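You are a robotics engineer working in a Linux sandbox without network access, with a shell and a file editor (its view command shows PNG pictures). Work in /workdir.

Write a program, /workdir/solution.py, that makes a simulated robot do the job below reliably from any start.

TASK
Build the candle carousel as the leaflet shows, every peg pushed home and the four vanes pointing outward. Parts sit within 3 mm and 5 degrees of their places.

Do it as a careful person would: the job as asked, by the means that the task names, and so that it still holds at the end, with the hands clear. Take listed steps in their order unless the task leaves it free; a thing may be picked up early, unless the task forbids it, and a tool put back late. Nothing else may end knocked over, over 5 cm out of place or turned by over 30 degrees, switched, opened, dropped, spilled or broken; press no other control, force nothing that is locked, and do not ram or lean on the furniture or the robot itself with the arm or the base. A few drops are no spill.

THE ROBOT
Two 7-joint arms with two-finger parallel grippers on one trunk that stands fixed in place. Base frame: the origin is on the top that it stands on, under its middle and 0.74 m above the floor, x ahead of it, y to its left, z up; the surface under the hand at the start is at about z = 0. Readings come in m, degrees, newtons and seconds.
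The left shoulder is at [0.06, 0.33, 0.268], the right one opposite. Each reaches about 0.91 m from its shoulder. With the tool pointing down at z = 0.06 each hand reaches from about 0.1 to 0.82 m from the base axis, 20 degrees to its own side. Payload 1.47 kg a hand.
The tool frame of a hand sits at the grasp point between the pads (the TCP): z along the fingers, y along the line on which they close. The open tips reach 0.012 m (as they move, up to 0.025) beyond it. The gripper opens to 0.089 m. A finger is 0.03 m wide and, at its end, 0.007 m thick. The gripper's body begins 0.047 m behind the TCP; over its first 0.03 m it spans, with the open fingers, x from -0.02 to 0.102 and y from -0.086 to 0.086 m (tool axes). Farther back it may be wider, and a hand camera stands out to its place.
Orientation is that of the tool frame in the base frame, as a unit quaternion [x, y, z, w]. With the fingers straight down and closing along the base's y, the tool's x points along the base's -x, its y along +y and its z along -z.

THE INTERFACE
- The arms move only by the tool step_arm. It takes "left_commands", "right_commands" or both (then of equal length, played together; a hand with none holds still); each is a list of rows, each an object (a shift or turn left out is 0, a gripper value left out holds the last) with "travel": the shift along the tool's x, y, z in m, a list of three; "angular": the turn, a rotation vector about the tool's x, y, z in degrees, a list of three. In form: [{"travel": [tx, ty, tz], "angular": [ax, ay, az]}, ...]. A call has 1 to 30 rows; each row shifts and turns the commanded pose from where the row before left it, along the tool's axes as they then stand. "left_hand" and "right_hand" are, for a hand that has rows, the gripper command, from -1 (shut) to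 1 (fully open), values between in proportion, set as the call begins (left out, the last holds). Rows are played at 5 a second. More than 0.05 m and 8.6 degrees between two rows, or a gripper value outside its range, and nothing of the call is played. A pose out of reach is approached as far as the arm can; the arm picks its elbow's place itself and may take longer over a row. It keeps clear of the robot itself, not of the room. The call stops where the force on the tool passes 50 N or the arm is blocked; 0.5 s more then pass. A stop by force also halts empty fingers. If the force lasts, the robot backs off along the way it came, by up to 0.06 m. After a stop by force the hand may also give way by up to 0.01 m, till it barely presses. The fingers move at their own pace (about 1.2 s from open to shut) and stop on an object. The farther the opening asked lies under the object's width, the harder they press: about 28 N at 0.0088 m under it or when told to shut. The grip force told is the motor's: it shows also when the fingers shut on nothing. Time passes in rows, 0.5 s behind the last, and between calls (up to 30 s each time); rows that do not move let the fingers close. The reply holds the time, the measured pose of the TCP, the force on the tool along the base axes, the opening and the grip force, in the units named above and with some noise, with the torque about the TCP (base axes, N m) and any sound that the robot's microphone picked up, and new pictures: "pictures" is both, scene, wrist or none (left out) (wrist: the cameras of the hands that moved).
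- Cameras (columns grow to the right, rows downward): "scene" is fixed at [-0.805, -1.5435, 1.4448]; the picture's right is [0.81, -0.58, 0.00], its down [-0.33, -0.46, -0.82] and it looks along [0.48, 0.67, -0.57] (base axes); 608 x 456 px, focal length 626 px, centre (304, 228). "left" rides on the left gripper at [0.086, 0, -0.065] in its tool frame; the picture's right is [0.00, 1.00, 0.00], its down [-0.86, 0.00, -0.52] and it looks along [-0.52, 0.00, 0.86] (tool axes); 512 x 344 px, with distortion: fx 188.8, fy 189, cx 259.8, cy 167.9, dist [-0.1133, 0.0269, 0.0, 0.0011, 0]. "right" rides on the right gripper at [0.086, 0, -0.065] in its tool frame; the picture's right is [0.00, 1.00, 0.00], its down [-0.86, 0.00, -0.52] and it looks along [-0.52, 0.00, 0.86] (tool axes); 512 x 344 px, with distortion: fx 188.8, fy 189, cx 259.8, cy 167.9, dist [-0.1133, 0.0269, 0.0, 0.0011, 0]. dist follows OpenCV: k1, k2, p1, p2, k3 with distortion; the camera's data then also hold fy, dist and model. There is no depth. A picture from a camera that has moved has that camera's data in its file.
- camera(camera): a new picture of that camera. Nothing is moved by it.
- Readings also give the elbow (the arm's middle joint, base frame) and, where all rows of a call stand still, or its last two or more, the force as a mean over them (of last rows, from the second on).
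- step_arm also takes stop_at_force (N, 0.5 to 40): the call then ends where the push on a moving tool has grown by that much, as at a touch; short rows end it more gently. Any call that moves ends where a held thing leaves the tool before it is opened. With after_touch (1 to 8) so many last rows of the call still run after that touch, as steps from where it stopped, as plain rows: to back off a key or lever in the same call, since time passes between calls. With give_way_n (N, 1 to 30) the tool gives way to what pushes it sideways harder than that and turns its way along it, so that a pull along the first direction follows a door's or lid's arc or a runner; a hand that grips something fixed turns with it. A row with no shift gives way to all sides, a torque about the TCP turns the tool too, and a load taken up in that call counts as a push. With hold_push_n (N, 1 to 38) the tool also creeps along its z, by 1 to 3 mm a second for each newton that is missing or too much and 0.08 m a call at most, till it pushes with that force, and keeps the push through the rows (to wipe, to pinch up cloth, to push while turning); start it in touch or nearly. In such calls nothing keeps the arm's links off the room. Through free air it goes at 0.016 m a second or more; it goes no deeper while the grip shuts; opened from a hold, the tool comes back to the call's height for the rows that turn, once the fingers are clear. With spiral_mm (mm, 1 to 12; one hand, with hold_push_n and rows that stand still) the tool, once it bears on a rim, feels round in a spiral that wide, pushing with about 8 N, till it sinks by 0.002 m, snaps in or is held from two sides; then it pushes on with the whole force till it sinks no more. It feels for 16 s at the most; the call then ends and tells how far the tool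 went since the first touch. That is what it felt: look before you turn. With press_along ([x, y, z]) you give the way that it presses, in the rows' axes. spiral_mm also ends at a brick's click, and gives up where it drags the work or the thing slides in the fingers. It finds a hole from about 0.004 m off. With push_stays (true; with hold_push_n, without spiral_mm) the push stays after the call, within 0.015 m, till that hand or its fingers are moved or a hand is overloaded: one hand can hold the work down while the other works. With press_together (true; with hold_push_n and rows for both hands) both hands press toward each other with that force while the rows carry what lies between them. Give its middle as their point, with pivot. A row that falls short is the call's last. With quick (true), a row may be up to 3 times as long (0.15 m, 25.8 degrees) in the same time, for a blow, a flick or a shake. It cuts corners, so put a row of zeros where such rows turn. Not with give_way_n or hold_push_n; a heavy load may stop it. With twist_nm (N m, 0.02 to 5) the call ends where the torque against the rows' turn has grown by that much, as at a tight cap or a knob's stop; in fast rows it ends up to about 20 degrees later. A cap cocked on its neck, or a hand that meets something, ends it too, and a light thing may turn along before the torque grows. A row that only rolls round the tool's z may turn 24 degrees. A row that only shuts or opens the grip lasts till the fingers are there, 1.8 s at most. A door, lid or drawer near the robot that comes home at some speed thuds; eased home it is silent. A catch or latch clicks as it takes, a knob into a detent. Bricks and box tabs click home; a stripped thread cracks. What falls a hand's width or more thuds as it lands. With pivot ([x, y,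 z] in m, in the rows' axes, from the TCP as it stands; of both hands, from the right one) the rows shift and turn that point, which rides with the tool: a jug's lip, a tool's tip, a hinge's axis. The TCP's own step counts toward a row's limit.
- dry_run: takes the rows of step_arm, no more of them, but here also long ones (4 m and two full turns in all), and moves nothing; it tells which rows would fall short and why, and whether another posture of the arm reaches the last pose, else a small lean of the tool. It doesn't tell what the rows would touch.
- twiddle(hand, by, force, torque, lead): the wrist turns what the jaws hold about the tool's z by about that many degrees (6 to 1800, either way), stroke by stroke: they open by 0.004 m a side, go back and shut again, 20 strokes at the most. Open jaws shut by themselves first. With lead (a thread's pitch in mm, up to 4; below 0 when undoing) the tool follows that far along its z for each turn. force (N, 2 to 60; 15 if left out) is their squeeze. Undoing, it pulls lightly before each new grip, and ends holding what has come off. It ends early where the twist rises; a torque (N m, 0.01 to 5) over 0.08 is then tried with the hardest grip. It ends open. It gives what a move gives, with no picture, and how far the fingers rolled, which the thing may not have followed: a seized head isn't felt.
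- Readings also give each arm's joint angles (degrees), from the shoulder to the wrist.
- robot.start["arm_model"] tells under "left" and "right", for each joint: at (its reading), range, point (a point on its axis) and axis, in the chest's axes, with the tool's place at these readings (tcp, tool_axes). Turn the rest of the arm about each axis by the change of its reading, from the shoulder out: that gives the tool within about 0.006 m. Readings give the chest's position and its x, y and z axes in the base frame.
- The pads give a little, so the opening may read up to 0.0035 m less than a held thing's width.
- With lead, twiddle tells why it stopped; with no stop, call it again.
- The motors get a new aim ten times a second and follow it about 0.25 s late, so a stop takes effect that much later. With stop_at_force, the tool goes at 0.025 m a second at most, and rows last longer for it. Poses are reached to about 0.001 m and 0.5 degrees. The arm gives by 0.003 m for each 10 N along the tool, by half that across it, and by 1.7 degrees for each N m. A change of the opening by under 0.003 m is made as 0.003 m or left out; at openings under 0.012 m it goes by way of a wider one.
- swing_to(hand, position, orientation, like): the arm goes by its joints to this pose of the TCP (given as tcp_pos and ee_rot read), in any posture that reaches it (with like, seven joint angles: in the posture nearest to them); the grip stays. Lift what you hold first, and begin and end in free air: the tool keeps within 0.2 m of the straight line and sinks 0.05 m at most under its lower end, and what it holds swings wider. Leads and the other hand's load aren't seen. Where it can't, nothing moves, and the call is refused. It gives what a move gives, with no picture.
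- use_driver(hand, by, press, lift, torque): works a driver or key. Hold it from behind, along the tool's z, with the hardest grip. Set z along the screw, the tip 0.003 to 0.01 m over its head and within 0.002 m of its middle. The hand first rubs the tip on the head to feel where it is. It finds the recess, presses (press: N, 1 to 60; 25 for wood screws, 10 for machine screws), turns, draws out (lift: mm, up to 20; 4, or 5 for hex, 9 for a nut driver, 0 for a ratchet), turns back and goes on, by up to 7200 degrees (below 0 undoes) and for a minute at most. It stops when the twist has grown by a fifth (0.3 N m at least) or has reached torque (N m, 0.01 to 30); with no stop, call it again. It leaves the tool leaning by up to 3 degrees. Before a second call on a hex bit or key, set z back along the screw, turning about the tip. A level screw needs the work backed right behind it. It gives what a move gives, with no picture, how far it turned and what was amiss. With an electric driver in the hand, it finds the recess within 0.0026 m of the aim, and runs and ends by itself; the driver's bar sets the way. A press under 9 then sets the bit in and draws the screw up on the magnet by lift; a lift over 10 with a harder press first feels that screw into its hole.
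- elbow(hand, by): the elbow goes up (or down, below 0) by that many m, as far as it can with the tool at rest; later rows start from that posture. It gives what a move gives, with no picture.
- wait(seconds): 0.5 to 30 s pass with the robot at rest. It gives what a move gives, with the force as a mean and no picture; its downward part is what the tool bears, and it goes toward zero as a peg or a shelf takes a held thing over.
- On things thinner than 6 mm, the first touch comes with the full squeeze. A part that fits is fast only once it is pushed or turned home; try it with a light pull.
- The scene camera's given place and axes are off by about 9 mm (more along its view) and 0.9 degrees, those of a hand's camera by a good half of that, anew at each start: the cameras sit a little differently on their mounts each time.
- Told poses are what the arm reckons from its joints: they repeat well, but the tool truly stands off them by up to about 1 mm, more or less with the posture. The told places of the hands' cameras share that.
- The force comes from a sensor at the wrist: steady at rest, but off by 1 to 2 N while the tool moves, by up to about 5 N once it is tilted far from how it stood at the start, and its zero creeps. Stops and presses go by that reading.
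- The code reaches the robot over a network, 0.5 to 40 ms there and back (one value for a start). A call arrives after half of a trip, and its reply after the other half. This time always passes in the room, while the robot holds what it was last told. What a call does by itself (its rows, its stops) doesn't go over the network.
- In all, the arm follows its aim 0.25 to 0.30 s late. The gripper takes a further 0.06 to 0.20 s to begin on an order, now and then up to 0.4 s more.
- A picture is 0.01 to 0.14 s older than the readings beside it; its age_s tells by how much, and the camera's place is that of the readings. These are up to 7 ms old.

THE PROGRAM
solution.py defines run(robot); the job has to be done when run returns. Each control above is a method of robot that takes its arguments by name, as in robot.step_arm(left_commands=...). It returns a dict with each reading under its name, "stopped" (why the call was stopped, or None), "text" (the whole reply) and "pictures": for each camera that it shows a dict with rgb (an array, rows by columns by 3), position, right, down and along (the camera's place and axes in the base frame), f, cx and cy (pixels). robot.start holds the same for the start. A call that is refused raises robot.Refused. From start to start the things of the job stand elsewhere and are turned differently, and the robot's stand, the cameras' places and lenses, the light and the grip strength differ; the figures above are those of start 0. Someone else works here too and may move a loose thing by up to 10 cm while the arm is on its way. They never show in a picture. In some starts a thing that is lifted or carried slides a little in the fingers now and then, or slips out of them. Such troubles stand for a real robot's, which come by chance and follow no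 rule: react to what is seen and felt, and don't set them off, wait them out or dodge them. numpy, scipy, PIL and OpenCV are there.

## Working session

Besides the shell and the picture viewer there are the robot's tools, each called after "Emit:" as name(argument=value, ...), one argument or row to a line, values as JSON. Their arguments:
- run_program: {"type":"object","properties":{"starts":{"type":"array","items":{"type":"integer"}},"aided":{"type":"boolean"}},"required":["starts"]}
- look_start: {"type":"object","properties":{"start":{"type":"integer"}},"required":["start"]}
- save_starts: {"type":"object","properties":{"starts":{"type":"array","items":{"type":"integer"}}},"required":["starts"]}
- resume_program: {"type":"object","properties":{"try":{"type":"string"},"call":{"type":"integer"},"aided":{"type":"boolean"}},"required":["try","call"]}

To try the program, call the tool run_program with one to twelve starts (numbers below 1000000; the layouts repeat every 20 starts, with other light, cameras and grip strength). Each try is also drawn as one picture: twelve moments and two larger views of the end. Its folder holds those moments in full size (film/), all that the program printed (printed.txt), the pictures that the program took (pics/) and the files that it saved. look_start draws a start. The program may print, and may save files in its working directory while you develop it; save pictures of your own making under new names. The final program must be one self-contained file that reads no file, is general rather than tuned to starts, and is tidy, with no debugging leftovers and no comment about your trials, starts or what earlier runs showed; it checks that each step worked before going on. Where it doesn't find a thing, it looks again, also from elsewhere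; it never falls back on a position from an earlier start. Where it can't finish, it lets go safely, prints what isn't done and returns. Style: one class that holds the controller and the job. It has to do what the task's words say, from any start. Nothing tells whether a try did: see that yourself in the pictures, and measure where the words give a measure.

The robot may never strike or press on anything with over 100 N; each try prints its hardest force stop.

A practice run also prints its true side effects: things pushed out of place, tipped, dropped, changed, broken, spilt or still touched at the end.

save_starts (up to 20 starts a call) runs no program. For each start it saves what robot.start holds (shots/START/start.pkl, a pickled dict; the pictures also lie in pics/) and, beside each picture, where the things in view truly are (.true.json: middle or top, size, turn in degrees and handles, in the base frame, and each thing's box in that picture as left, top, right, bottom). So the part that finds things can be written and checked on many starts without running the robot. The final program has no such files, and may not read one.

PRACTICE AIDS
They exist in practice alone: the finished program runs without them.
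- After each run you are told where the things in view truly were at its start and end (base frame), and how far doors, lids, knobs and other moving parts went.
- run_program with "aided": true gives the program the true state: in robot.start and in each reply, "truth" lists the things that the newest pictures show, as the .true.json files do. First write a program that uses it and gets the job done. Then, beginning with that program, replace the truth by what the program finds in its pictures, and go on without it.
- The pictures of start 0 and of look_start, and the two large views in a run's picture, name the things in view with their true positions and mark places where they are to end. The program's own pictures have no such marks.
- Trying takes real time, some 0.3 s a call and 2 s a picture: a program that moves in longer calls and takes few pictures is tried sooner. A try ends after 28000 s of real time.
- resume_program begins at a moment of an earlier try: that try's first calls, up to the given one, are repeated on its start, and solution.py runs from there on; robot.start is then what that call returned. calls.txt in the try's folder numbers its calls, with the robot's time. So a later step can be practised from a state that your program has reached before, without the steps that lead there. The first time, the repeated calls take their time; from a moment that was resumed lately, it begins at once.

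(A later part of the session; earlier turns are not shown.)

```bash
cd /workdir && wc -c src/*.py && head -c 29000 src/g_job.py
```

```text
  2590 src/a_head.py
  8745 src/b_model.py
 12872 src/c_parts.py
 13532 src/d_see.py
  8590 src/e_find.py
  5630 src/f_plan.py
 48935 src/g_job.py
100894 total


# ------------------------------------------------------------------ the job

Setback = RuntimeError
MOST_SETBACKS = 25
MOST_TRUINGS = 3
# Camera places (x, y to the hand's own side) and yaws from which the whole board is seen.
SURVEY = [(230, 170, 0), (300, 0, 90), (330, 200, 180), (330, 230, 270)]
SECOND_SURVEY = [(200, 60, 45), (300, 150, 135), (380, 100, 215), (230, 260, 290)]


class CarouselBuilder:
    """Controls the two arms and builds the carousel."""

    def __init__(self, robot):
        self.robot = robot
        self.hands = [Record(name=name, side=side, shoulder=np.array([60, 330 * side, 268]), mount=MOUNT,
                             told_mount=MOUNT, offset=np.eye(4), load=None, grasp=None, tries=0, calibrated=False)
                      for name, side in (("left", 1), ("right", -1))]
        self.things, self.mishaps, self.prospects = [], [], {}
        self.surveys = self.setbacks = self.truings = 0
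        self.random = np.random.default_rng(0)
        self.note(robot.start)

    # -------------------------------------------------------------- moving

    def note(self, reply):
        for hand in self.hands:
            if hand.name + "_tcp_pos" in reply:
                hand.told = shift(*1000 * np.array(reply[hand.name + "_tcp_pos"]))
                hand.told[:3, :3] = Rotation.from_quat(reply[hand.name + "_ee_rot"]).as_matrix()
                hand.pose = hand.told @ hand.offset
                hand.force = np.array(reply.get(hand.name + "_mean force", reply[hand.name + "_ft_force"]), float)
                hand.opening = 1000 * reply[hand.name + "_gripper_width"]
                hand.roll = reply[hand.name + "_joint angles"][6]
                hand.elbow = 1000 * reply[hand.name + "_elbow"][2]

    def other(self, hand):
        return self.hands[hand is self.hands[0]]

    @staticmethod
    def rows(hand, poses):
        told = [hand.told] + [pose @ inverse(hand.offset) for pose in poses]
        twists = [to_twist(inverse(a) @ b) for a, b in zip(told, told[1:])]
        return [{"travel": (twist[:3] / 1000).tolist(), "angular": twist[3:].tolist()} for twist in twists]

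    @staticmethod
    def has_lost(hand):
        return hand.load and hand.opening < max(hand.grasp.width / 2 - 1, 0.6)

    def play(self, hand, poses, rest=1, **options):
        """Takes the tool through poses and lets it rest for some rows."""
        rows = self.rows(hand, poses) + [{"travel": [0, 0, 0]}] * rest
        for first in range(0, len(rows), 30):
            reply = self.robot.step_arm(**{hand.name + "_commands": rows[first:first + 30]}, **options)
            self.note(reply)
            for holder in self.hands:
                if f"{holder.name} hand): the held thing left the tool" in (reply["stopped"] or ""):
                    holder.load = None
            if reply["stopped"] or "leant on" in reply["text"]:
                self.mishaps.append((hand, hand.pose))
                raise Setback(f"the {hand.name} arm: {reply['stopped'] or 'it brushed against something'}")
        if self.has_lost(hand):
            raise Setback(f"the {hand.load.kind.name} has left the fingers")
        return reply

    def follow(self, hand, poses, **options):
        self.play(hand, poses, **options)
        if (apart(hand.pose, poses[-1]) > (8, 4)).any():
            raise Setback(f"the {hand.name} hand fell short of its aim")

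    def glide(self, hand, goal, pitch=20, **options):
        self.follow(hand, line(hand.pose, goal, pitch, 6), **options)

    def settle(self, hand, goal, tip=np.zeros(3)):
        """Brings the tool to a pose as exactly as the arm can, above all a point that rides with it.

        The arm moves by whole millimetres, so a point close under the tool is aimed more finely by tilting.
        """
        if (apart(hand.pose, goal) > (2, 0.6)).any():
            self.glide(hand, goal, 10, rest=2)
        for _ in range(7):
            miss, lever = carry(goal, tip) - carry(hand.pose, tip), hand.pose[:3, :3] @ tip
            if max(np.hypot(*miss[:2]), abs(miss[2])) > 0.7:
                step = shift(*0.7 * miss) @ hand.pose
            elif np.hypot(*miss[:2]) > 0.22 and -70 < lever[2] < -20:
                tilt = np.degrees(np.cross(Z, miss) / lever[2])
                step = hand.pose @ turn(tilt @ hand.pose[:3, :3], 0.7)
            else:
                break
            self.play(hand, [step], rest=2)

    def press(self, hand, goal, pitch):
        """Moves toward a pose till something resists."""
        with contextlib.suppress(Setback):
            self.glide(hand, goal, pitch, stop_at_force=4)

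    def grip(self, hand, opening):
        self.play(hand, [], **{hand.name + "_hand": float(np.clip(2 * opening / WIDE_OPEN - 1, -1, 1))})

    def other_hand_things(self, hand):
        """The other hand and its load, as things that stand in the room."""
        other = self.other(hand)
        solids = hand_solids(other.opening, BODY) + ([(other.load.model, other.load.pose)] if other.load else [])
        return [Record(model=shape, pose=other.pose @ pose, held=False) for shape, pose in solids]

    def obstacles(self, hand=None, but=None):
        """What a hand has to keep clear of; without a hand, what stands on the table."""
        things = self.things + (self.other_hand_things(hand) if hand else [])
        return [(STAND, np.eye(4))] + [(BEYOND, board.pose) for board in self.all("board")] + \
               [(thing.model, thing.pose) for thing in things if thing is not but]

    @staticmethod
    def route(hand, goal, obstacles, opening, load=None):
        """Legs up, across and down to a goal, at the lowest height that clears everything; or None."""
        points = bulk(opening, load)
        for height in np.arange(max(hand.pose[2, 3], goal[2, 3], 0 if load else 250), 480, 25):
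            start, end = (shift(z=height - pose[2, 3]) @ pose for pose in (hand.pose, goal))
            if room(obstacles, [start] + sweep(hand, start, end, 20, 10), points) > 18:
                return (start, end, goal) if room(obstacles, line(end, goal, 15, 10), points) > 0.8 else None
        return None

    def can_follow(self, hand, poses, alone=False):
        """Whether the arm can go through poses; alone, if the other arm made way."""
        text = self.robot.dry_run(**{hand.name + "_commands": self.rows(hand, poses)})["text"]
        return "every row is in reach" in text or alone and "the other arm" in text

    def reaches(self, hand, corners, *more, alone=False):
        """Whether the arm can follow a route and go on through more poses."""
        return corners is not None and self.can_follow(
            hand, [corners[0], *sweep(hand, *corners[:2], 200, 35), corners[2], *more], alone)

    def come_out(self, hand):
        """Takes a low hand to where it can rise straight up, which it cannot close to its own shoulder."""
        steps = itertools.product((0, 40, 80), (0, 40, -40, 80, -80), (0, 40, 80))
        for step in sorted(steps, key=np.linalg.norm):
            out = shift(*step) @ hand.pose
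            top = shift(z=max(300 - out[2, 3], 0)) @ out
            way = line(hand.pose, out, 10, 10) + line(out, top, 15, 10)
            if (not any(step) or room(self.obstacles(hand), way, bulk(hand.opening, hand.load)) > 4) \
                    and self.can_follow(hand, [out, top]):
                return any(step) and self.glide(hand, out, 12)
        return None

    def travel(self, hand, goal):
        corners = self.route(hand, goal, self.obstacles(hand), hand.opening, hand.load)
        if corners is None:
            raise Setback(f"the {hand.name} hand has no free way")
        start, end, goal = corners
        if apart(hand.pose, start)[0] > 3:
            self.glide(hand, start, 30)
        self.follow(hand, sweep(hand, hand.pose, end, 36 if hand.load else 46, 8))
        if apart(hand.pose, goal)[0] > 1:
            self.glide(hand, goal, 30)

    def park(self, hand):
        """Takes a hand out of the other's way and raises its elbow; one with a load stays over the table."""
        x, y = (300, 340) if hand.load else (230, 440)
        goal = shift(x, y * hand.side, 390) @ turn("z", 130 * hand.side) @ DOWN
        if apart(hand.pose, goal)[0] > 20:
            self.travel(hand, goal)
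            if hand.elbow < 430:
                self.note(self.robot.elbow(hand=hand.name, by=(460 - hand.elbow) / 1000))

    # -------------------------------------------------------------- looking

    def look(self, hand):
        """A picture from a hand's camera.  Its told place also tells the tool's pose better than the joints do."""
        picture = self.play(hand, [], pictures="wrist")["pictures"][hand.name]
        camera = shift(*1000 * np.array(picture["position"]))
        camera[:3, :3] = np.array([picture["right"], picture["down"], picture["along"]]).T
        hand.pose = rigid(camera) @ inverse(hand.told_mount)
        hand.offset = inverse(hand.told) @ hand.pose
        lens = (picture["f"], picture["fy"], picture["cx"], picture["cy"], *picture["dist"])
        hand.view = make_view(picture["rgb"], lens, hand.pose, hand, hand.opening)
        return hand.view

    def look_open(self, hand):
        """A picture with the fingers out of the way, where there is room for that."""
        if crowding(self.obstacles(hand), [hand.pose], WIDE_OPEN, 6) is not None:
            self.grip(hand, WIDE_OPEN)
        return self.look(hand)

    def all(self, name):
        return [thing for thing in self.things if thing.kind.name == name]

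    def look_round(self, hand):
        """Pictures of the board from four sides.

        What the camera's told place is off the told TCP on all sides alike is a shift of the camera's mount.
        """
        self.park(self.other(hand))
        views, offsets = [], []
        for x, y, yaw in (SURVEY, SECOND_SURVEY)[self.surveys % 2]:
            camera = shift(x, y * hand.side, 355) @ turn("z", yaw * hand.side) @ turn("y", 15) @ DOWN
            self.travel(hand, camera @ shift(*-MOUNT[:3, 3]))
            views.append(self.look_open(hand) if hand.opening < 80 else self.look(hand))
            offsets.append(hand.offset[:3, 3])
        bias = np.mean(offsets, 0)
        if not hand.calibrated and np.linalg.norm(bias) > 1.5:
            hand.mount = hand.told_mount = shift(*bias) @ hand.told_mount
            hand.pose, hand.offset = hand.pose @ shift(*-bias), hand.offset @ shift(*-bias)
            for view in views:
                view.tool = view.tool @ shift(*-bias)
        return views

    def survey(self):
        """Looks over the whole board with the free hands and brings every thing's pose up to date."""
        views = [view for hand in self.hands if not hand.load for view in self.look_round(hand)]
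        self.surveys += 1
        self.find_board_and_base(views)
        self.find_parts(views)

    def find_board_and_base(self, views):
        """Finds the two large things and calibrates the cameras on them."""
        parts = [thing for thing in self.things if thing.kind.name in ORDER]
        mounts = [free_mount(hand) for hand in self.hands if not hand.calibrated]
        kind = KINDS["board"]
        for pose in [board.pose for board in self.all("board")] + sum(guesses(views, [], kind, (320, 0), 130), [])[:3]:
            board = make_thing(kind, pose)
            for slot in mounts:
                slot.holder.mount = slot.prior
            fit(views, [board] + parts, [free(board, kind.spread)] + mounts,
                (14, 10, 7, 5, 3, 2) if mounts else (7, 4, 2))
            if board.score > 0.5:
                break
        else:
            raise Setback("the board is not in sight")
        former, kind = self.all("base"), KINDS["base"]
        base = former and try_pose(views, [board] + parts, kind, former[0].pose)
        if not convincing(base):
            base = next(search(views, [board], kind, board.pose[:3, 3], np.array([200, 350])), None)
        if not convincing(base):
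            raise Setback("the base is not in sight")
        if former:
            base.pose = min((base.pose @ half for half in turns("z", 0, 180)),
                            key=lambda pose: apart(pose, former[0].pose)[1])
        places = [(part, inverse(former[0].pose) @ part.pose) for part in parts if part.home]
        self.things = [board, base] + parts
        place_on(base, places)
        fit(views, self.things, [free(board, board.kind.spread), free(base, kind.spread)] + mounts
            + [free_view(view) for view in views], (3, 2, 1.5))
        place_on(base, places)
        base.surveyed = base.pose
        for hand in self.hands:
            hand.calibrated = True

    def follow_rotor(self, views):
        """Measures the mounted hub and its vanes as one thing, for it sways with the tower and may have spun."""
        others = [thing for thing in self.things if thing.kind.name != "vane"]
        for hub in self.mounted("hub"):
            vanes, start = self.vanes_on(hub), hub.pose
            places = [(vane, inverse(start) @ vane.pose) for vane in vanes]
            for spins in (turns("z", 0), turns("z", *range(0, 360, 6))):
                hub.pose = start @ max(spins, key=lambda spin: sum(
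                    weigh(views[::2], others, make_thing(vane.kind, start @ spin @ place)) for vane, place in places))
                place_on(hub, places)
                fit(views, self.things, [free(hub, hub.kind.play, riders=vanes)], (9, 6, 4, 2.5))
                if all(vane.score > 0.35 for vane in vanes):
                    break

    def check_parts(self, views):
        """Measures the known parts anew and drops those that are not seen; gives those that may only be hidden."""
        lost, doubtful = [], []
        for thing in self.things[2:]:
            others = [other for other in self.things if other is not thing]
            some = best_views(views, others, thing, 4)
            again = try_pose(some, others, thing.kind, thing.pose, (4, 2.5, 1.5), thing.kind.near)
            if not thing.home or again.shown > 25 and not convincing(again):
                again = likeliest([again, try_pose(some, others, thing.kind, thing.pose)])
            if thing.kind.name == "hub" and not self.mounted("vane"):
                again = among_twins(some, others, again)
            if convincing(again):
                thing.pose = again.pose
            else:
                lost.append(id(thing))
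                if again.shown < 25 or again.score > 0.3 and again.colour > (0.4 if thing.home else 0.55):
                    doubtful.append(thing)
        self.things = [thing for thing in self.things if id(thing) not in lost]
        return doubtful

    def find_parts(self, views):
        """Keeps the parts that are where they were, and looks for the rest: in racks and seats, then everywhere."""
        self.follow_rotor(views)
        board, doubtful = self.things[0], self.check_parts(views)
        for kind in (KINDS[name] for name in ORDER):
            if kind.name == "vane":
                self.find_rotor(views)
            for rack in kind.racks:
                self.look_into(views, kind, board.pose @ rack, (board.pose @ rack)[:3, 3], (3, 2, 1.5))
            for seat in self.free_seats(kind):
                self.look_into(views, kind, seat.pose, seat.foot, (8, 5, 3, 2, 1.5))
            self.things += [thing for thing in doubtful
                            if thing.kind is kind and self.is_new(thing)][:self.missing(kind)]
            for thing in self.all(kind.name):
                thing.home = self.is_seated(thing, 5) if thing.home else self.is_seated(thing)
        for kind in (KINDS[name] for name in ("hub", "yoke", "spindle", "vane", "pillar", "candle")):
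            while self.missing(kind) and any(map(self.admit, search(
                    views, self.things, kind, board.pose[:3, 3] - (80, 0, 0), np.array([240, 420])))):
                self.things[-1].home = self.is_seated(self.things[-1])

    def look_into(self, views, kind, pose, foot, reaches):
        """Looks for a missing part in a rack or seat."""
        if self.missing(kind):
            some = best_views(views, self.things, make_thing(kind, pose), 4)
            self.admit(try_pose(some, self.things, kind, pose, reaches,
                                np.maximum(kind.play, (1, 1, 0.7, 3, 3, 3)), foot))

    def find_rotor(self, views):
        """Makes the mounted hub's turn agree with its vanes, and looks all round it if it seems to have none."""
        kind = KINDS["vane"]
        for hub in self.mounted("hub"):
            if not self.vanes_on(hub) and self.missing(kind):
                poses = [hub.pose @ spin @ kind.seats[0] for spin in turns("z", *range(0, 360, 6))]
                pose = max(poses, key=lambda pose: weigh(views, self.things, make_thing(kind, pose)))
                self.look_into(views, kind, pose, pose[:3, 3], (8, 5, 3, 2, 1.5))
            blades = [complex(*carry(inverse(hub.pose) @ vane.pose, vane.model.middle)[:2])
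                      for vane in self.vanes_on(hub)]
            hub.pose = hub.pose @ turn("z", np.angle(sum(blade ** 4 for blade in blades), True) / 4)

    def missing(self, kind):
        held = [hand for hand in self.hands if hand.load and hand.load.kind is kind]
        return max(kind.count - len(self.all(kind.name)) - len(held), 0)

    def is_new(self, thing):
        middle = carry(thing.pose, thing.model.middle)
        return all(np.linalg.norm(carry(twin.pose, twin.model.middle) - middle) > 10
                   for twin in self.all(thing.kind.name))

    def admit(self, thing):
        """Adds a find to the things if the pictures bear it out, it is not known yet and it rests on something."""
        if convincing(thing) and self.is_new(thing) and room(self.obstacles(), [thing.pose], thing.model.points) < 3:
            self.things.append(thing)
            return True
        return False

    @staticmethod
    def sight_part(view, others, thing, site):
        """Measures where a part lies.  Unless it is home, it may also lie a little aside or another way up."""
        kind = thing.kind

        def attempt(pose):
            return try_pose([view], others, kind, pose, (8, 5, 3, 2, 1.5), kind.near, carry(pose, site))

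        seen = attempt(thing.pose)
        if thing.home:
            return seen
        rival = likeliest([among_twins([view], others, seen)]
                          + [attempt(shift(*6 * way) @ thing.pose) for way in (X, -X, Y, -Y)])
        if not convincing(rival) or rival.score < seen.score + 0.08:
            return seen
        if apart(rival.pose, thing.pose)[1] > 12:
            thing.pose = rival.pose
            raise Setback(f"the {kind.name} lies otherwise than it seemed")
        return rival

    @staticmethod
    def sight_offer(view, others, thing, giver):
        """Measures a part in the other hand, where it may have slid down or swung between the pads."""
        site, axes = carry(thing.pose, giver.site), shift(*-giver.pose[:3, 3]) @ giver.pose
        down = carry(axes, unit(giver.pose[2, :3] * (-1, 0, -1)))
        poses = [shift(*site + slide * down) @ turn(axes[:3, 1], swing) @ shift(*-site) @ thing.pose
                 for slide in (0, 7) for swing in (0, -12, 12)]
        return likeliest(try_pose([view], others, thing.kind, pose, (8, 5, 3, 2, 1.5), (4, 1.5, 4, 1.5, 6, 1.5),
                                  site, thing.pose, axes) for pose in poses)

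    def sight_load(self, hand, view):
        """Measures how a part sits in the fingers: as it was gripped, unless it is seen to have slid down or swung.

        Fingers that came askew may not have righted it fully.  Few edges, or a blade seen edge on, tell nothing.
        """
        load, site = hand.load, carry(hand.gripped, hand.site)
        downward = turn("y", heading(-hand.pose[2, 2::-2]))

        def attempt(pose, slide=0, swing=0, spread=(0.8, 0.5, 6, 1, 6, 1), reaches=(7, 4, 2.5, 1.5), axes=downward):
            moved = shift(*site + slide * downward[:3, 2]) @ turn("y", swing) @ shift(*-site) @ pose
            trial = make_thing(load.kind, moved, True)
            fit([view], self.things + [trial], [free(trial, spread, site, hand.gripped, axes=axes)], reaches)
            weigh([view], self.things, trial)
            return trial

        def worth(trial):
            return trial.score * min(trial.colour, 0.75)

        steady = attempt(hand.gripped, spread=(0.5, 0.3, 0.7, 0.4, 0.5, 0.5), reaches=(3, 2, 1.5))
        best = attempt(hand.gripped)
        if hand.grasp.skew:
            best = max(best, attempt(hand.gripped, spread=(0.8, 0.5, 2, 8, 3, 1), axes=np.eye(4)), key=worth)
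        if not convincing(best):
            best = max((attempt(hand.gripped, slide, swing)
                        for slide in (0, 15) for swing in (-45, -22, 0, 22, 45)), key=worth)
        for _ in range(4):
            rival = max((attempt(best.pose, *move) for move in ((-6, 0), (7, 0), (0, -10), (0, 10))), key=worth)
            if worth(rival) < worth(best) + 0.025:
                break
            best = rival
        enough = 70 if hand.grasp.width < 3 else 20
        telling = convincing(best) and best.shown > enough
        if convincing(steady) and not (telling and worth(best) > worth(steady) + 0.06):
            load.pose = steady.pose
        elif telling:
            load.pose = hand.gripped = best.pose
        elif steady.shown > enough and (steady.colour < 0.75 or steady.score < 0.25):
            raise Setback(f"the {load.kind.name} is not seen in the fingers")

    def sight_carousel(self, view, extra=()):
        """Measures where the base, the spindle and the rotor stand for one picture."""
        base, scene = self.things[1], self.things + list(extra)
        tower = self.mounted("spindle", "pillar", "yoke", "hub") + sum(map(self.vanes_on, self.mounted("hub")), [])
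        places = [(part, inverse(base.pose) @ part.pose) for part in tower]
        fit([view], scene, [free(base, (4, 4, 1, 0.3, 0.3, 2), prior=base.surveyed, riders=self.mounted("candle"))],
            (6, 4, 2.5, 1.5))
        if base.shown > 60 and base.score < 0.32:
            raise Setback("the base is not where it was")
        place_on(base, places)
        for spindle in self.mounted("spindle"):
            self.sight_seated(view, scene, spindle)
        for hub in self.mounted("hub"):
            seat = self.nearest_seat(hub.kind, hub.pose)
            fit([view], scene, [free(hub, hub.kind.play, prior=seat.pose, riders=self.vanes_on(hub))],
                (8, 5, 3, 2, 1.5))
            if hub.shown > 60 and hub.score < 0.3:
                raise Setback("the hub is not where it was")

    def sight_seated(self, view, scene, thing):
        seat = self.nearest_seat(thing.kind, thing.pose)
        fit([view], scene, [free(thing, thing.kind.play, seat.foot, seat.pose)], (8, 5, 3, 2, 1.5))

    # -------------------------------------------------------------- seats

    def mounted(self, *names):
        return [thing for thing in self.things if thing.home and thing.kind.name in names]

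    def vanes_on(self, hub):
        return [vane for vane in self.all("vane") if apart(vane.pose, hub.pose)[0] < 45]

    def seats(self, kind):
        """A kind's seats: on the base, or on the mounted hub for vanes."""
        parents = self.mounted("hub") if kind.name == "vane" else self.all("base")
        return [Record(pose=parent.pose @ seat, foot=carry(parent.pose, seat[:3, 3]))
                for parent in parents for seat in kind.seats]

    def free_seats(self, kind):
        taken = [self.nearest_seat(kind, thing.pose) for thing in self.all(kind.name) if thing.home]
        return [seat for seat in self.seats(kind) if all(np.linalg.norm(seat.foot - other.foot) > 1 for other in taken)]

    def nearest_seat(self, kind, pose):
        options = [Record(pose=seat.pose @ symmetry, foot=seat.foot)
                   for seat in self.seats(kind) for symmetry in kind.symmetries]
        return min(options, key=lambda seat: np.linalg.norm((seat.pose - pose) * (30, 30, 30, 1)), default=None)

    def is_seated(self, thing, proud=3.2):
        """Whether a part is in a seat, standing proud by no more than so much."""
        seat = self.nearest_seat(thing.kind, thing.pose)
        if seat is None:
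            return False
        error = to_twist(shift(*-seat.foot) @ thing.pose @ inverse(seat.pose) @ shift(*seat.foot))
        sway = 3 + 0.04 * thing.kind.seats[0][2, 3]
        return np.hypot(*error[:2]) < sway and -2.5 < error[2] < proud and lean(inverse(seat.pose) @ thing.pose) < 12

    def undone(self):
        """The steps that are still open, in the leaflet's order."""
        return [name for name in ORDER if sum(thing.home for thing in self.all(name)) < KINDS[name].count]

    # -------------------------------------------------------------- planning

    def whim(self, count=None):
        """A little chance in the costs after setbacks, so that a new try differs from the last."""
        return self.random.random(count) * min(self.setbacks, 5)

    def toil(self, hand, poses):
        """The cost of tool poses: their strain, their likeness to those that went wrong before, and some chance."""
        misses = [np.linalg.norm((poses - pose) * (150, 150, 150, 0.5), axis=(1, 2))
                  for other, pose in self.mishaps if other is hand]
        return strain(hand, poses) + sum(40 * np.exp(-miss / 50) for miss in misses) + self.whim(len(poses))

    def plan_seating(self, hand, load, grasp, but=None):
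        """The best tool pose for setting a held part into a free seat, or None."""
        kind, obstacles, options = load.kind, self.obstacles(but=but), []
        if grasp.handovers:
            return None
        seats = self.free_seats(kind)
        waiting = [thing.pose[:2, 3] for thing in self.all("vane") if not thing.home and thing is not but]
        hindrances = [sum(100 * np.exp(-np.linalg.norm(carry(seat.pose, kind.model.middle)[:2] - place) / 60)
                          for place in waiting) for seat in seats]
        for seat, hindrance in zip(seats, hindrances):
            poses = seat.pose @ kind.symmetries @ inverse(load.pose)
            if kind.name == "vane":
                costs = self.toil(hand, poses) + hindrance - min(hindrances)
            else:
                outward = (seat.foot - self.things[1].pose[:3, 3]) * (1, 1, 0)
                costs = self.toil(hand, poses) - 3 * poses[:, :3, 0] @ outward / max(np.linalg.norm(outward), 20)
            options += [Record(pose=pose, cost=cost) for pose, cost in zip(poses, costs) if pose[2, 2] < -0.15]

        def has_room(option):
            hover = shift(z=kind.entry + kind.hover) @ option.pose
            way = withdrawal(option.pose) + line(option.pose, hover, 15, 10) + [hover @ shift(y=kind.aside)]
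            return crowding(obstacles, way, grasp.width + 8, -1.5)

        def in_reach(option):
            hover = shift(z=kind.entry + kind.hover) @ option.pose
            corners = self.route(hand, hover @ shift(y=kind.aside), obstacles, grasp.width, load)
            return 0 if self.reaches(hand, corners, hover, option.pose, backed(option.pose), alone=True) else None

        return cheapest(options, has_room, in_reach, patience=250)

    def plan_taking_over(self, giver, load, grasp, *tests, but=None, patience=3000):
        """The other hand's best grasp on a held part, with its pose in the giver's frame; or None."""
        solids = hand_solids(grasp.width + 8, BODY)
        grasps = [other for other in load.kind.grasps
                  if other.handovers == max(grasp.handovers - 1, 0) and not other.skew]
        options = [Record(hand=self.other(giver), grasp=other, pose=pose, cost=HANDOVER_COST + other.cost
                          + least_prospect(other) + (max(lean(pose) - 90, 0) / 30) ** 2 + self.whim())
                   for other, poses in grasp_options(load, grasps) for pose in poses if lean(pose) > 60]
        return cheapest(options, lambda option: grasp_cost(solids, load.model, load.pose, option),
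                        lambda option: self.prospect(option, load.kind, but), *tests, patience=patience)

    def prospect(self, option, kind, but):
        """How much more than its least prospect it costs to go on from a grasp to a seat; None if there is no way.

        A grasp that hides the part from the hand's camera costs more.
        """
        hand, grasp = option.hand, option.grasp
        if (hand.name, id(grasp)) not in self.prospects:
            load = make_thing(kind, inverse(grasp.hold), True)
            plan = self.plan_taking_over(hand, load, grasp, but=but, patience=100) if grasp.handovers else \
                self.plan_seating(hand, load, grasp, but)
            shown = visible_edges(Record(**{**vars(hand.view), "opening": grasp.width}), [load], 0).weight.sum()
            self.prospects[hand.name, id(grasp)] = plan and \
```

```bash
cd /workdir && tail -c +29001 src/g_job.py
```

```text
                max(plan.cost + 3 - least_prospect(grasp), 0) + 30 * np.exp(-shown / 10)
        return self.prospects[hand.name, id(grasp)]

    def plan_pick(self, kind):
        """The best hand and grasp for the next step.  Parts near the carousel go first, before it hems them in."""
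        loose = [thing for thing in self.all(kind.name) if not thing.home]
        loose.sort(key=lambda thing: apart(thing.pose, self.things[1].pose)[0] + 10 * self.whim())
        return next(filter(None, map(self.plan_grasp, loose)), None)

    def plan_grasp(self, thing):
        """The best hand and grasp for a loose part, or None.  As a last resort, one that only serves to move it."""
        kind, options, obstacles = thing.kind, [], self.obstacles(but=thing)
        self.prospects = {}
        floor = carry(thing.pose, thing.model.points)[:, 2].min()
        for grasp, poses in grasp_options(thing, kind.grasps, floor):
            poses = poses[poses[:, 2, 2] < -0.35]
            for hand in self.hands if len(poses) else ():
                options += [Record(hand=hand, thing=thing, grasp=grasp, pose=pose,
                                   cost=grasp.cost + least_prospect(grasp) + cost)
                            for pose, cost in zip(poses, self.toil(hand, poses))]

        def in_reach(option):
            corners = self.route(option.hand, backed(option.pose), self.obstacles(option.hand), option.opening)
            return 0 if self.reaches(option.hand, corners, option.pose, shift(z=BACK) @ option.pose) else None

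        def onward(option):
            cost = 0 if option.grasp.handovers == ROUGH else self.prospect(option, kind, thing)
            return ROUGH * HANDOVER_COST if cost is None and self.setbacks and not self.is_seated(thing, 20) else cost

        return cheapest(options, lambda option: grasp_cost(obstacles, kind.model, thing.pose, option), onward, in_reach,
                        patience=6000 * (1 + min(self.setbacks, 5)))

    def plan_meeting(self, giver, taking):
        """The giver's pose at which both arms can hand a part over."""
        taker, options = self.other(giver), []
        across = unit(taking.pose[:3, 2] - Z) * giver.side
        frame = np.eye(4)
        frame[:3, 1] = across
        frame[:3, 2] = -unit(np.cross(across, np.cross(taking.pose[:3, 2] + Z + 0.01 * X, across)))
        frame[:3, 0] = np.cross(frame[:3, 1], frame[:3, 2])
        for x, height, yaw, spin in itertools.product((330, 400), (330, 390), (-25, 0, 25), range(-180, 180, 20)):
            pose = shift(x, 0, height) @ turn("z", yaw) @ turn("y", spin) @ inverse(frame)
            cost = self.toil(giver, pose[None]) + self.toil(taker, (pose @ taking.pose)[None])
            options.append(Record(pose=pose, cost=cost[0]))
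        obstacles = self.obstacles()

        def has_room(option):
            poses = withdrawal(option.pose) + withdrawal(option.pose @ taking.pose)
            load = carry(giver.load.pose, giver.load.model.points[::4])
            return crowding(obstacles, poses, WIDE_OPEN, 20) if room(obstacles, [option.pose], load) > 20 else None

        def in_reach(option):
            meet = option.pose @ taking.pose
            corners = self.route(giver, option.pose, obstacles, giver.opening, giver.load)
            if not self.reaches(giver, corners, backed(option.pose)):
                return None
            corners = self.route(taker, backed(meet), obstacles, taking.opening)
            return 0 if self.reaches(taker, corners, meet, alone=True) else None

        return cheapest(options, has_room, in_reach, patience=500)

    # -------------------------------------------------------------- handling

    def take(self, hand, thing, plan, others):
        """Looks at a part from close by, closes the hand on it and checks the grip.

        A part in the other hand has just been measured there, and that stands if this camera sees it badly.
        """
        name, hold, giver = thing.kind.name, inverse(thing.pose) @ plan.pose, self.other(hand)
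        site = carry(hold @ inverse(plan.grasp.pose), plan.grasp.site)
        self.grip(hand, plan.opening)
        self.travel(hand, backed(plan.pose))
        for _ in range(3):
            view = self.look_open(hand)
            seen = self.sight_offer(view, others, thing, giver) if giver.load else \
                self.sight_part(view, others, thing, site)
            if giver.load and not convincing(seen):
                break
            if not convincing(seen):
                raise self.missed(hand, thing, plan, f"the {name} is not where it was")
            thing.pose, before = seen.pose, plan.pose
            plan.pose = thing.pose @ hold
            if (apart(before, plan.pose) < (5, 4)).all():
                break
            self.glide(hand, backed(plan.pose))
        self.grip(hand, plan.opening)
        self.glide(hand, backed(plan.pose, 20), stop_at_force=8)
        self.settle(hand, backed(plan.pose, 20))
        try:
            self.glide(hand, plan.pose, 3, stop_at_force=6)
            self.settle(hand, plan.pose)
        except Setback:
            if apart(hand.pose, plan.pose)[0] > 4:
                raise
            self.play(hand, [backed(hand.pose, 1.2)])
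        self.grip(hand, 0)
        if not -4 < hand.opening - plan.grasp.width < 2.5:
            setback = self.missed(hand, thing, plan, f"the fingers closed to {hand.opening:.1f} mm on the {name}")
            self.grip(hand, plan.opening)
            self.glide(hand, backed(hand.pose))
            raise setback
        slip = from_twist(to_twist(inverse(hand.pose) @ plan.pose) * (1, 0, 1, 0, 1, 0))
        hand.gripped, hand.site = slip @ inverse(plan.grasp.hold) @ plan.grasp.pose @ inverse(hold), site
        hand.load, hand.grasp, hand.tries = make_thing(thing.kind, hand.gripped, True), plan.grasp, 0

    def missed(self, hand, thing, plan, why):
        """The setback of a failed grasp.  The part is forgotten, so that it is searched for anew."""
        self.things = [other for other in self.things if other is not thing]
        self.mishaps.append((hand, plan.pose))
        return Setback(why)

    def let_go(self, hand):
        """Opens the fingers a little and draws the hand back; gives the part as it was left."""
        thing = make_thing(hand.load.kind, hand.pose @ hand.load.pose)
        hand.load = None
        self.grip(hand, max(hand.grasp.width + 9, 13))
        self.glide(hand, backed(hand.pose), 8)
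        return thing

    def pick(self, kind):
        """Lifts a part, and puts it back if it does not sit in the fingers as meant.

        A vane that stands proud in the hub is pushed home instead, for it would take the rotor along.
        """
        for hand in self.hands:
            self.park(hand)
        plan = self.plan_pick(kind)
        if plan is None:
            raise Setback(f"no {kind.name} is in sight that a hand can take")
        hand, others = plan.hand, [thing for thing in self.things if thing is not plan.thing]
        self.take(hand, plan.thing, plan, others)
        self.things, start = others, hand.pose
        if kind.name == "vane" and self.is_seated(plan.thing, kind.entry - 1):
            return self.push_home(hand)
        self.glide(hand, shift(z=20) @ start, 4)
        self.glide(hand, shift(z=BACK) @ start, 12)
        try:
            if hand.grasp.handovers != ROUGH:
                self.sight_load(hand, self.look(hand))
        except Setback:
            self.mishaps.append((hand, start))
            if hand.load:
                self.press(hand, start, 3)
                self.let_go(hand)
            raise
        return self.come_out(hand)

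    def push_home(self, hand):
        """Rights a held vane that sticks in the hub, for it binds as long as it droops, and presses it down."""
        pose, peg = hand.pose @ hand.load.pose, (0, 0, -10)
        target = self.nearest_seat(hand.load.kind, pose).pose
        proud = carry(pose, peg) - carry(target, peg)
        upright = shift(*proud) @ target @ inverse(hand.load.pose)
        self.follow(hand, line(hand.pose, upright, 2, 1.5))
        self.press(hand, shift(z=-proud[2] - 3) @ upright, 1)
        self.leave(hand, target)

    def hand_over(self, giver, taking):
        taker = self.other(giver)
        meeting = self.plan_meeting(giver, taking)
        if meeting is None:
            raise Setback(f"the hands cannot meet over the {giver.load.kind.name}")
        self.travel(giver, meeting.pose)
        self.sight_load(giver, self.look(giver))

        def in_reach(option):
            meet = giver.pose @ option.pose
            corners = self.route(taker, backed(meet), self.obstacles(taker), option.opening)
            return 0 if self.reaches(taker, corners, meet) else None

        taking = self.plan_taking_over(giver, giver.load, giver.grasp, in_reach)
        if taking is None:
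            raise Setback(f"the {taker.name} hand cannot take the {giver.load.kind.name} over")
        taking.pose = giver.pose @ taking.pose
        thing = make_thing(giver.load.kind, giver.pose @ giver.load.pose)
        self.take(taker, thing, taking, self.things + self.other_hand_things(taker)[:-1])
        self.let_go(giver)
        self.park(giver)

    def feed(self, hand, goal, entry, radius, to_bottom):
        """Lowers a held part by feel till it is well engaged; where it bears on a rim, pecks round for the hole.

        The camera errs mostly along its line of sight.  So the pecks reach farther that way,
        and the height of the first touch tells where to centre them.
        A vane that sticks in the mouth of its hole sits askew in the fingers, and is tried at other tilts.
        """
        lowest = carry(goal @ hand.load.pose, hand.load.model.points)
        tip = carry(inverse(goal), lowest[lowest[:, 2] < lowest[:, 2].min() + 0.7].mean(0))
        sight = goal[:3, :3] @ (hand.mount[:3, 3] - tip)
        angles = sorted(np.linspace(0, 360, round(10 * radius), endpoint=False),
                        key=lambda angle: abs(wrap(angle, 180)))
        ring = [(angle, radius) for angle in angles] \
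            + [(0, side * (radius + 0.6 * k)) for k in (1, 2, 3) for side in (1, -1)]
        pecks = [np.zeros(3)] + [carry(turn("z", heading(sight) + angle), length * X) for angle, length in ring]

        def sink(floor):
            zero, push, side = hand.force, np.zeros(3), 0
            while True:
                height = (carry(hand.pose, tip) - carry(goal, tip))[2]
                if height < floor or push[2] > min((1.2 if height > entry - 2 else 3) + side, 6):
                    return height, push[2], side
                step = 1 if min(abs(height - entry - 1), height) < 3 else 2
                self.play(hand, [shift(*np.clip(0.2 * push[:2], -0.6, 0.6) * (side > 1), -step) @ hand.pose], rest=2)
                push = hand.force - zero
                side = np.hypot(*push[:2])

        self.glide(hand, shift(z=entry + 5.5) @ goal, 10, rest=2)
        height, push, _ = sink(entry + 2.2)
        height, centre, tilts = height + 2 * (push > 1), None, None
        deep, shallow = (6, entry - 2.5) if hand.load.kind.name == "vane" else (min(entry - 3, 11), -np.inf)
        while pecks:
            peck, tilt = pecks.pop(0), tilts.pop(0) if tilts else 0
            self.settle(hand, shift(*peck + height * Z) @ goal @ shift(*tip) @ turn("y", tilt) @ shift(*-tip), tip)
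            height, push, side = sink(-10 if to_bottom else 0)
            if height < deep:
                self.play(hand, [shift(z=max(push - 1, 0) / 3) @ hand.pose])
                return push > 2 or not to_bottom
            if height < shallow and tilts is None:
                pecks[:0], tilts = [peck] * 4, [4, -4, 8, -8]
            elif centre is None and not tilts and abs(height - entry) < 4 and side < 1:
                centre = (height - entry + 0.2) * sight * (1, 1, 0) / max(sight[2], 60)
                pecks = [centre + peck for peck in [np.zeros(3)] + pecks if np.linalg.norm(centre + peck) > 0.3]
            rise = entry + 1.5 - height if height < shallow else 2
            self.play(hand, [shift(z=rise + push / 3) @ hand.pose])
            height += rise
        return False

    def seat(self, hand, plan):
        """Lines a held part up with its seat by sight, lowers it in by feel and leaves it there."""
        load, kind = hand.load, hand.load.kind
        target, lift = plan.pose @ load.pose, shift(z=kind.entry + kind.hover)
        self.travel(hand, lift @ plan.pose @ shift(y=kind.aside))
        for radius in (0.6, 1.2, 1.9):
            for _ in range(3):
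                view = self.look(hand)
                self.sight_load(hand, view)
                self.sight_carousel(view, [load])
                seat = self.nearest_seat(kind, target)
                target, goal = seat.pose, seat.pose @ inverse(load.pose)
                if (apart(hand.pose, lift @ goal @ shift(y=kind.aside)) < (3, 1.5)).all():
                    break
                self.glide(hand, lift @ goal @ shift(y=kind.aside), 10)
            stages = [(goal, kind.entry, radius, True)]
            if kind.name in ("yoke", "hub"):
                tip = carry(self.all("spindle")[0].pose, (0, 0, 180))
                threaded = shift(*(tip - seat.foot)[:2], kind.entry - 8) @ goal
                stages = [(threaded, 8, radius, False), (goal, kind.entry - 10, radius, True)]
                self.glide(hand, shift(z=8 + kind.hover) @ threaded, 10)
            if all(self.feed(hand, *stage) for stage in stages):
                break
            self.glide(hand, shift(z=(lift @ goal - hand.pose)[2, 3]) @ hand.pose, 4)
            self.glide(hand, lift @ goal @ shift(y=kind.aside), 10)
        else:
            raise Setback(f"the {kind.name} does not go into its seat")
        self.leave(hand, target)

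    def leave(self, hand, target):
        """Lets go of a part in its seat and checks that it is home."""
        kind, thing = hand.load.kind, self.let_go(hand)
        self.things.append(thing)
        view = self.look_open(hand)
        self.sight_carousel(view)
        seat = self.nearest_seat(kind, target)
        thing = self.things[-1] = likeliest(
            try_pose([view], self.things[:-1], kind, pose, (8, 5, 3, 2, 1.5), (1, 1, 5, 4, 4, 10), seat.foot, seat.pose)
            for pose in (thing.pose, seat.pose))
        thing.home = convincing(thing) and self.is_seated(thing)
        if not thing.home:
            raise Setback(f"the {kind.name} is not home")
        self.sight_seated(view, self.things, thing)

    def set_down(self, hand):
        """Puts a held part on a free spot of the felt, well away from the carousel."""
        load, (board, base), obstacles, options = hand.load, self.things[:2], self.obstacles(), []
        points = bulk(hand.grasp.width + 9, load)
        for x, y, yaw in itertools.product(range(-120, 121, 30), range(-300, 301, 30), range(0, 360, 45)):
            pose = board.pose @ shift(x, y) @ turn("z", yaw) @ DOWN
            pose = shift(z=FELT_LEVEL + 16 - carry(pose, points)[:, 2].min()) @ pose
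            cost = self.toil(hand, pose[None])[0] + (x / 80) ** 2 + (y / 250) ** 2 \
                + 600 / apart(footprint(pose), base.pose)[0]
            options.append(Record(pose=pose, cost=cost))

        def has_room(option):
            way = line(shift(z=2 * BACK) @ option.pose, option.pose, 30, 1)
            return 0 if room(obstacles, way, points) > 15.5 else None

        def in_reach(option):
            corners = self.route(hand, shift(z=2 * BACK) @ option.pose, obstacles, hand.opening, load)
            return 0 if self.reaches(hand, corners, option.pose) else None

        plan = cheapest(options, has_room, in_reach)
        if plan is None:
            raise Setback(f"there is no room to put the {load.kind.name} down")
        self.travel(hand, shift(z=2 * BACK) @ plan.pose)
        self.press(hand, shift(z=-22) @ plan.pose, 2)
        self.let_go(hand)

    def deliver(self, hand):
        """Takes a held part one step nearer to its seat.  After some failures it is put down, to be taken anew."""
        name, self.prospects = hand.load.kind.name, {}
        self.park(self.other(hand))
        hand.tries += 1
        if hand.tries <= 3 and self.undone()[0] == name and hand.grasp.handovers != ROUGH:
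            self.sight_load(hand, self.look(hand))
            seating = self.plan_seating(hand, hand.load, hand.grasp)
            if seating:
                return self.seat(hand, seating)
            taking = self.plan_taking_over(hand, hand.load, hand.grasp)
            if taking:
                return self.hand_over(hand, taking)
        self.set_down(hand)
        raise Setback(f"the {name} had to be put down")

    def true_rotor(self):
        """Moves the hub back if the rotor has turned or the tower leans; tells whether that was needed."""
        hub = self.all("hub")[0]
        correction = footprint(self.nearest_seat(hub.kind, hub.pose).pose) @ inverse(footprint(hub.pose))
        blades = [carry(vane.pose, vane.model.middle) for vane in self.all("vane")]
        if np.linalg.norm(carry(correction, blades) - blades, axis=1).max() < 1.7 or self.truings == MOST_TRUINGS:
            return False
        self.truings += 1
        for hand in self.hands:
            self.park(hand)
        hub.home = False
        plan = self.plan_grasp(hub)
        hub.home = True
        if plan is None or plan.grasp.handovers:
            return False
        self.take(plan.hand, hub, plan, [thing for thing in self.things if thing is not hub])
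        try:
            goal = correction @ plan.hand.pose
            self.follow(plan.hand, line(plan.hand.pose, goal, 1, 1))
            self.settle(plan.hand, goal)
            for part in [hub] + self.all("vane"):
                part.pose = correction @ part.pose
        finally:
            self.let_go(plan.hand)
        return True

    # -------------------------------------------------------------- the whole job

    def recover(self):
        """Finds out what the hands still hold, and takes them clear: empty ones back the way they came."""
        for hand in self.hands:
            if self.has_lost(hand):
                hand.load = None
        for hand in sorted(self.hands, key=lambda hand: bool(hand.load)):
            tips = hand_points(round(hand.opening))[0]
            if not hand.load and room(self.obstacles(hand), [hand.pose], tips) < 25:
                self.play(hand, line(hand.pose, backed(hand.pose), 10, 6))
            if hand.pose[2, 3] < 260:
                self.come_out(hand)
                self.play(hand, line(hand.pose, shift(z=260 - hand.pose[2, 3]) @ hand.pose, 12, 6))

    def attempt(self):
        """Looks at how things stand and does what is open; tells whether there was nothing left to do."""
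        self.recover()
        self.survey()
        if not self.undone():
            return not self.true_rotor()
        while self.undone():
            holder = next((hand for hand in self.hands if hand.load), None)
            if holder:
                self.deliver(holder)
            else:
                self.pick(KINDS[self.undone()[0]])
        return False

    def build(self):
        troubles, done = (Setback, self.robot.Refused, ValueError), False
        while not done and self.setbacks < MOST_SETBACKS:
            try:
                done = self.attempt()
            except troubles as why:
                print(f"Setback: {why}.")
                self.setbacks += 1
        for hand in self.hands:
            with contextlib.suppress(*troubles):
                self.recover()
                if hand.load:
                    self.set_down(hand)
                self.park(hand)
        print("Not done: " + ", ".join(self.undone()) + "." if self.undone() else "The carousel is built.")


def run(robot):
    CarouselBuilder(robot).build()
```

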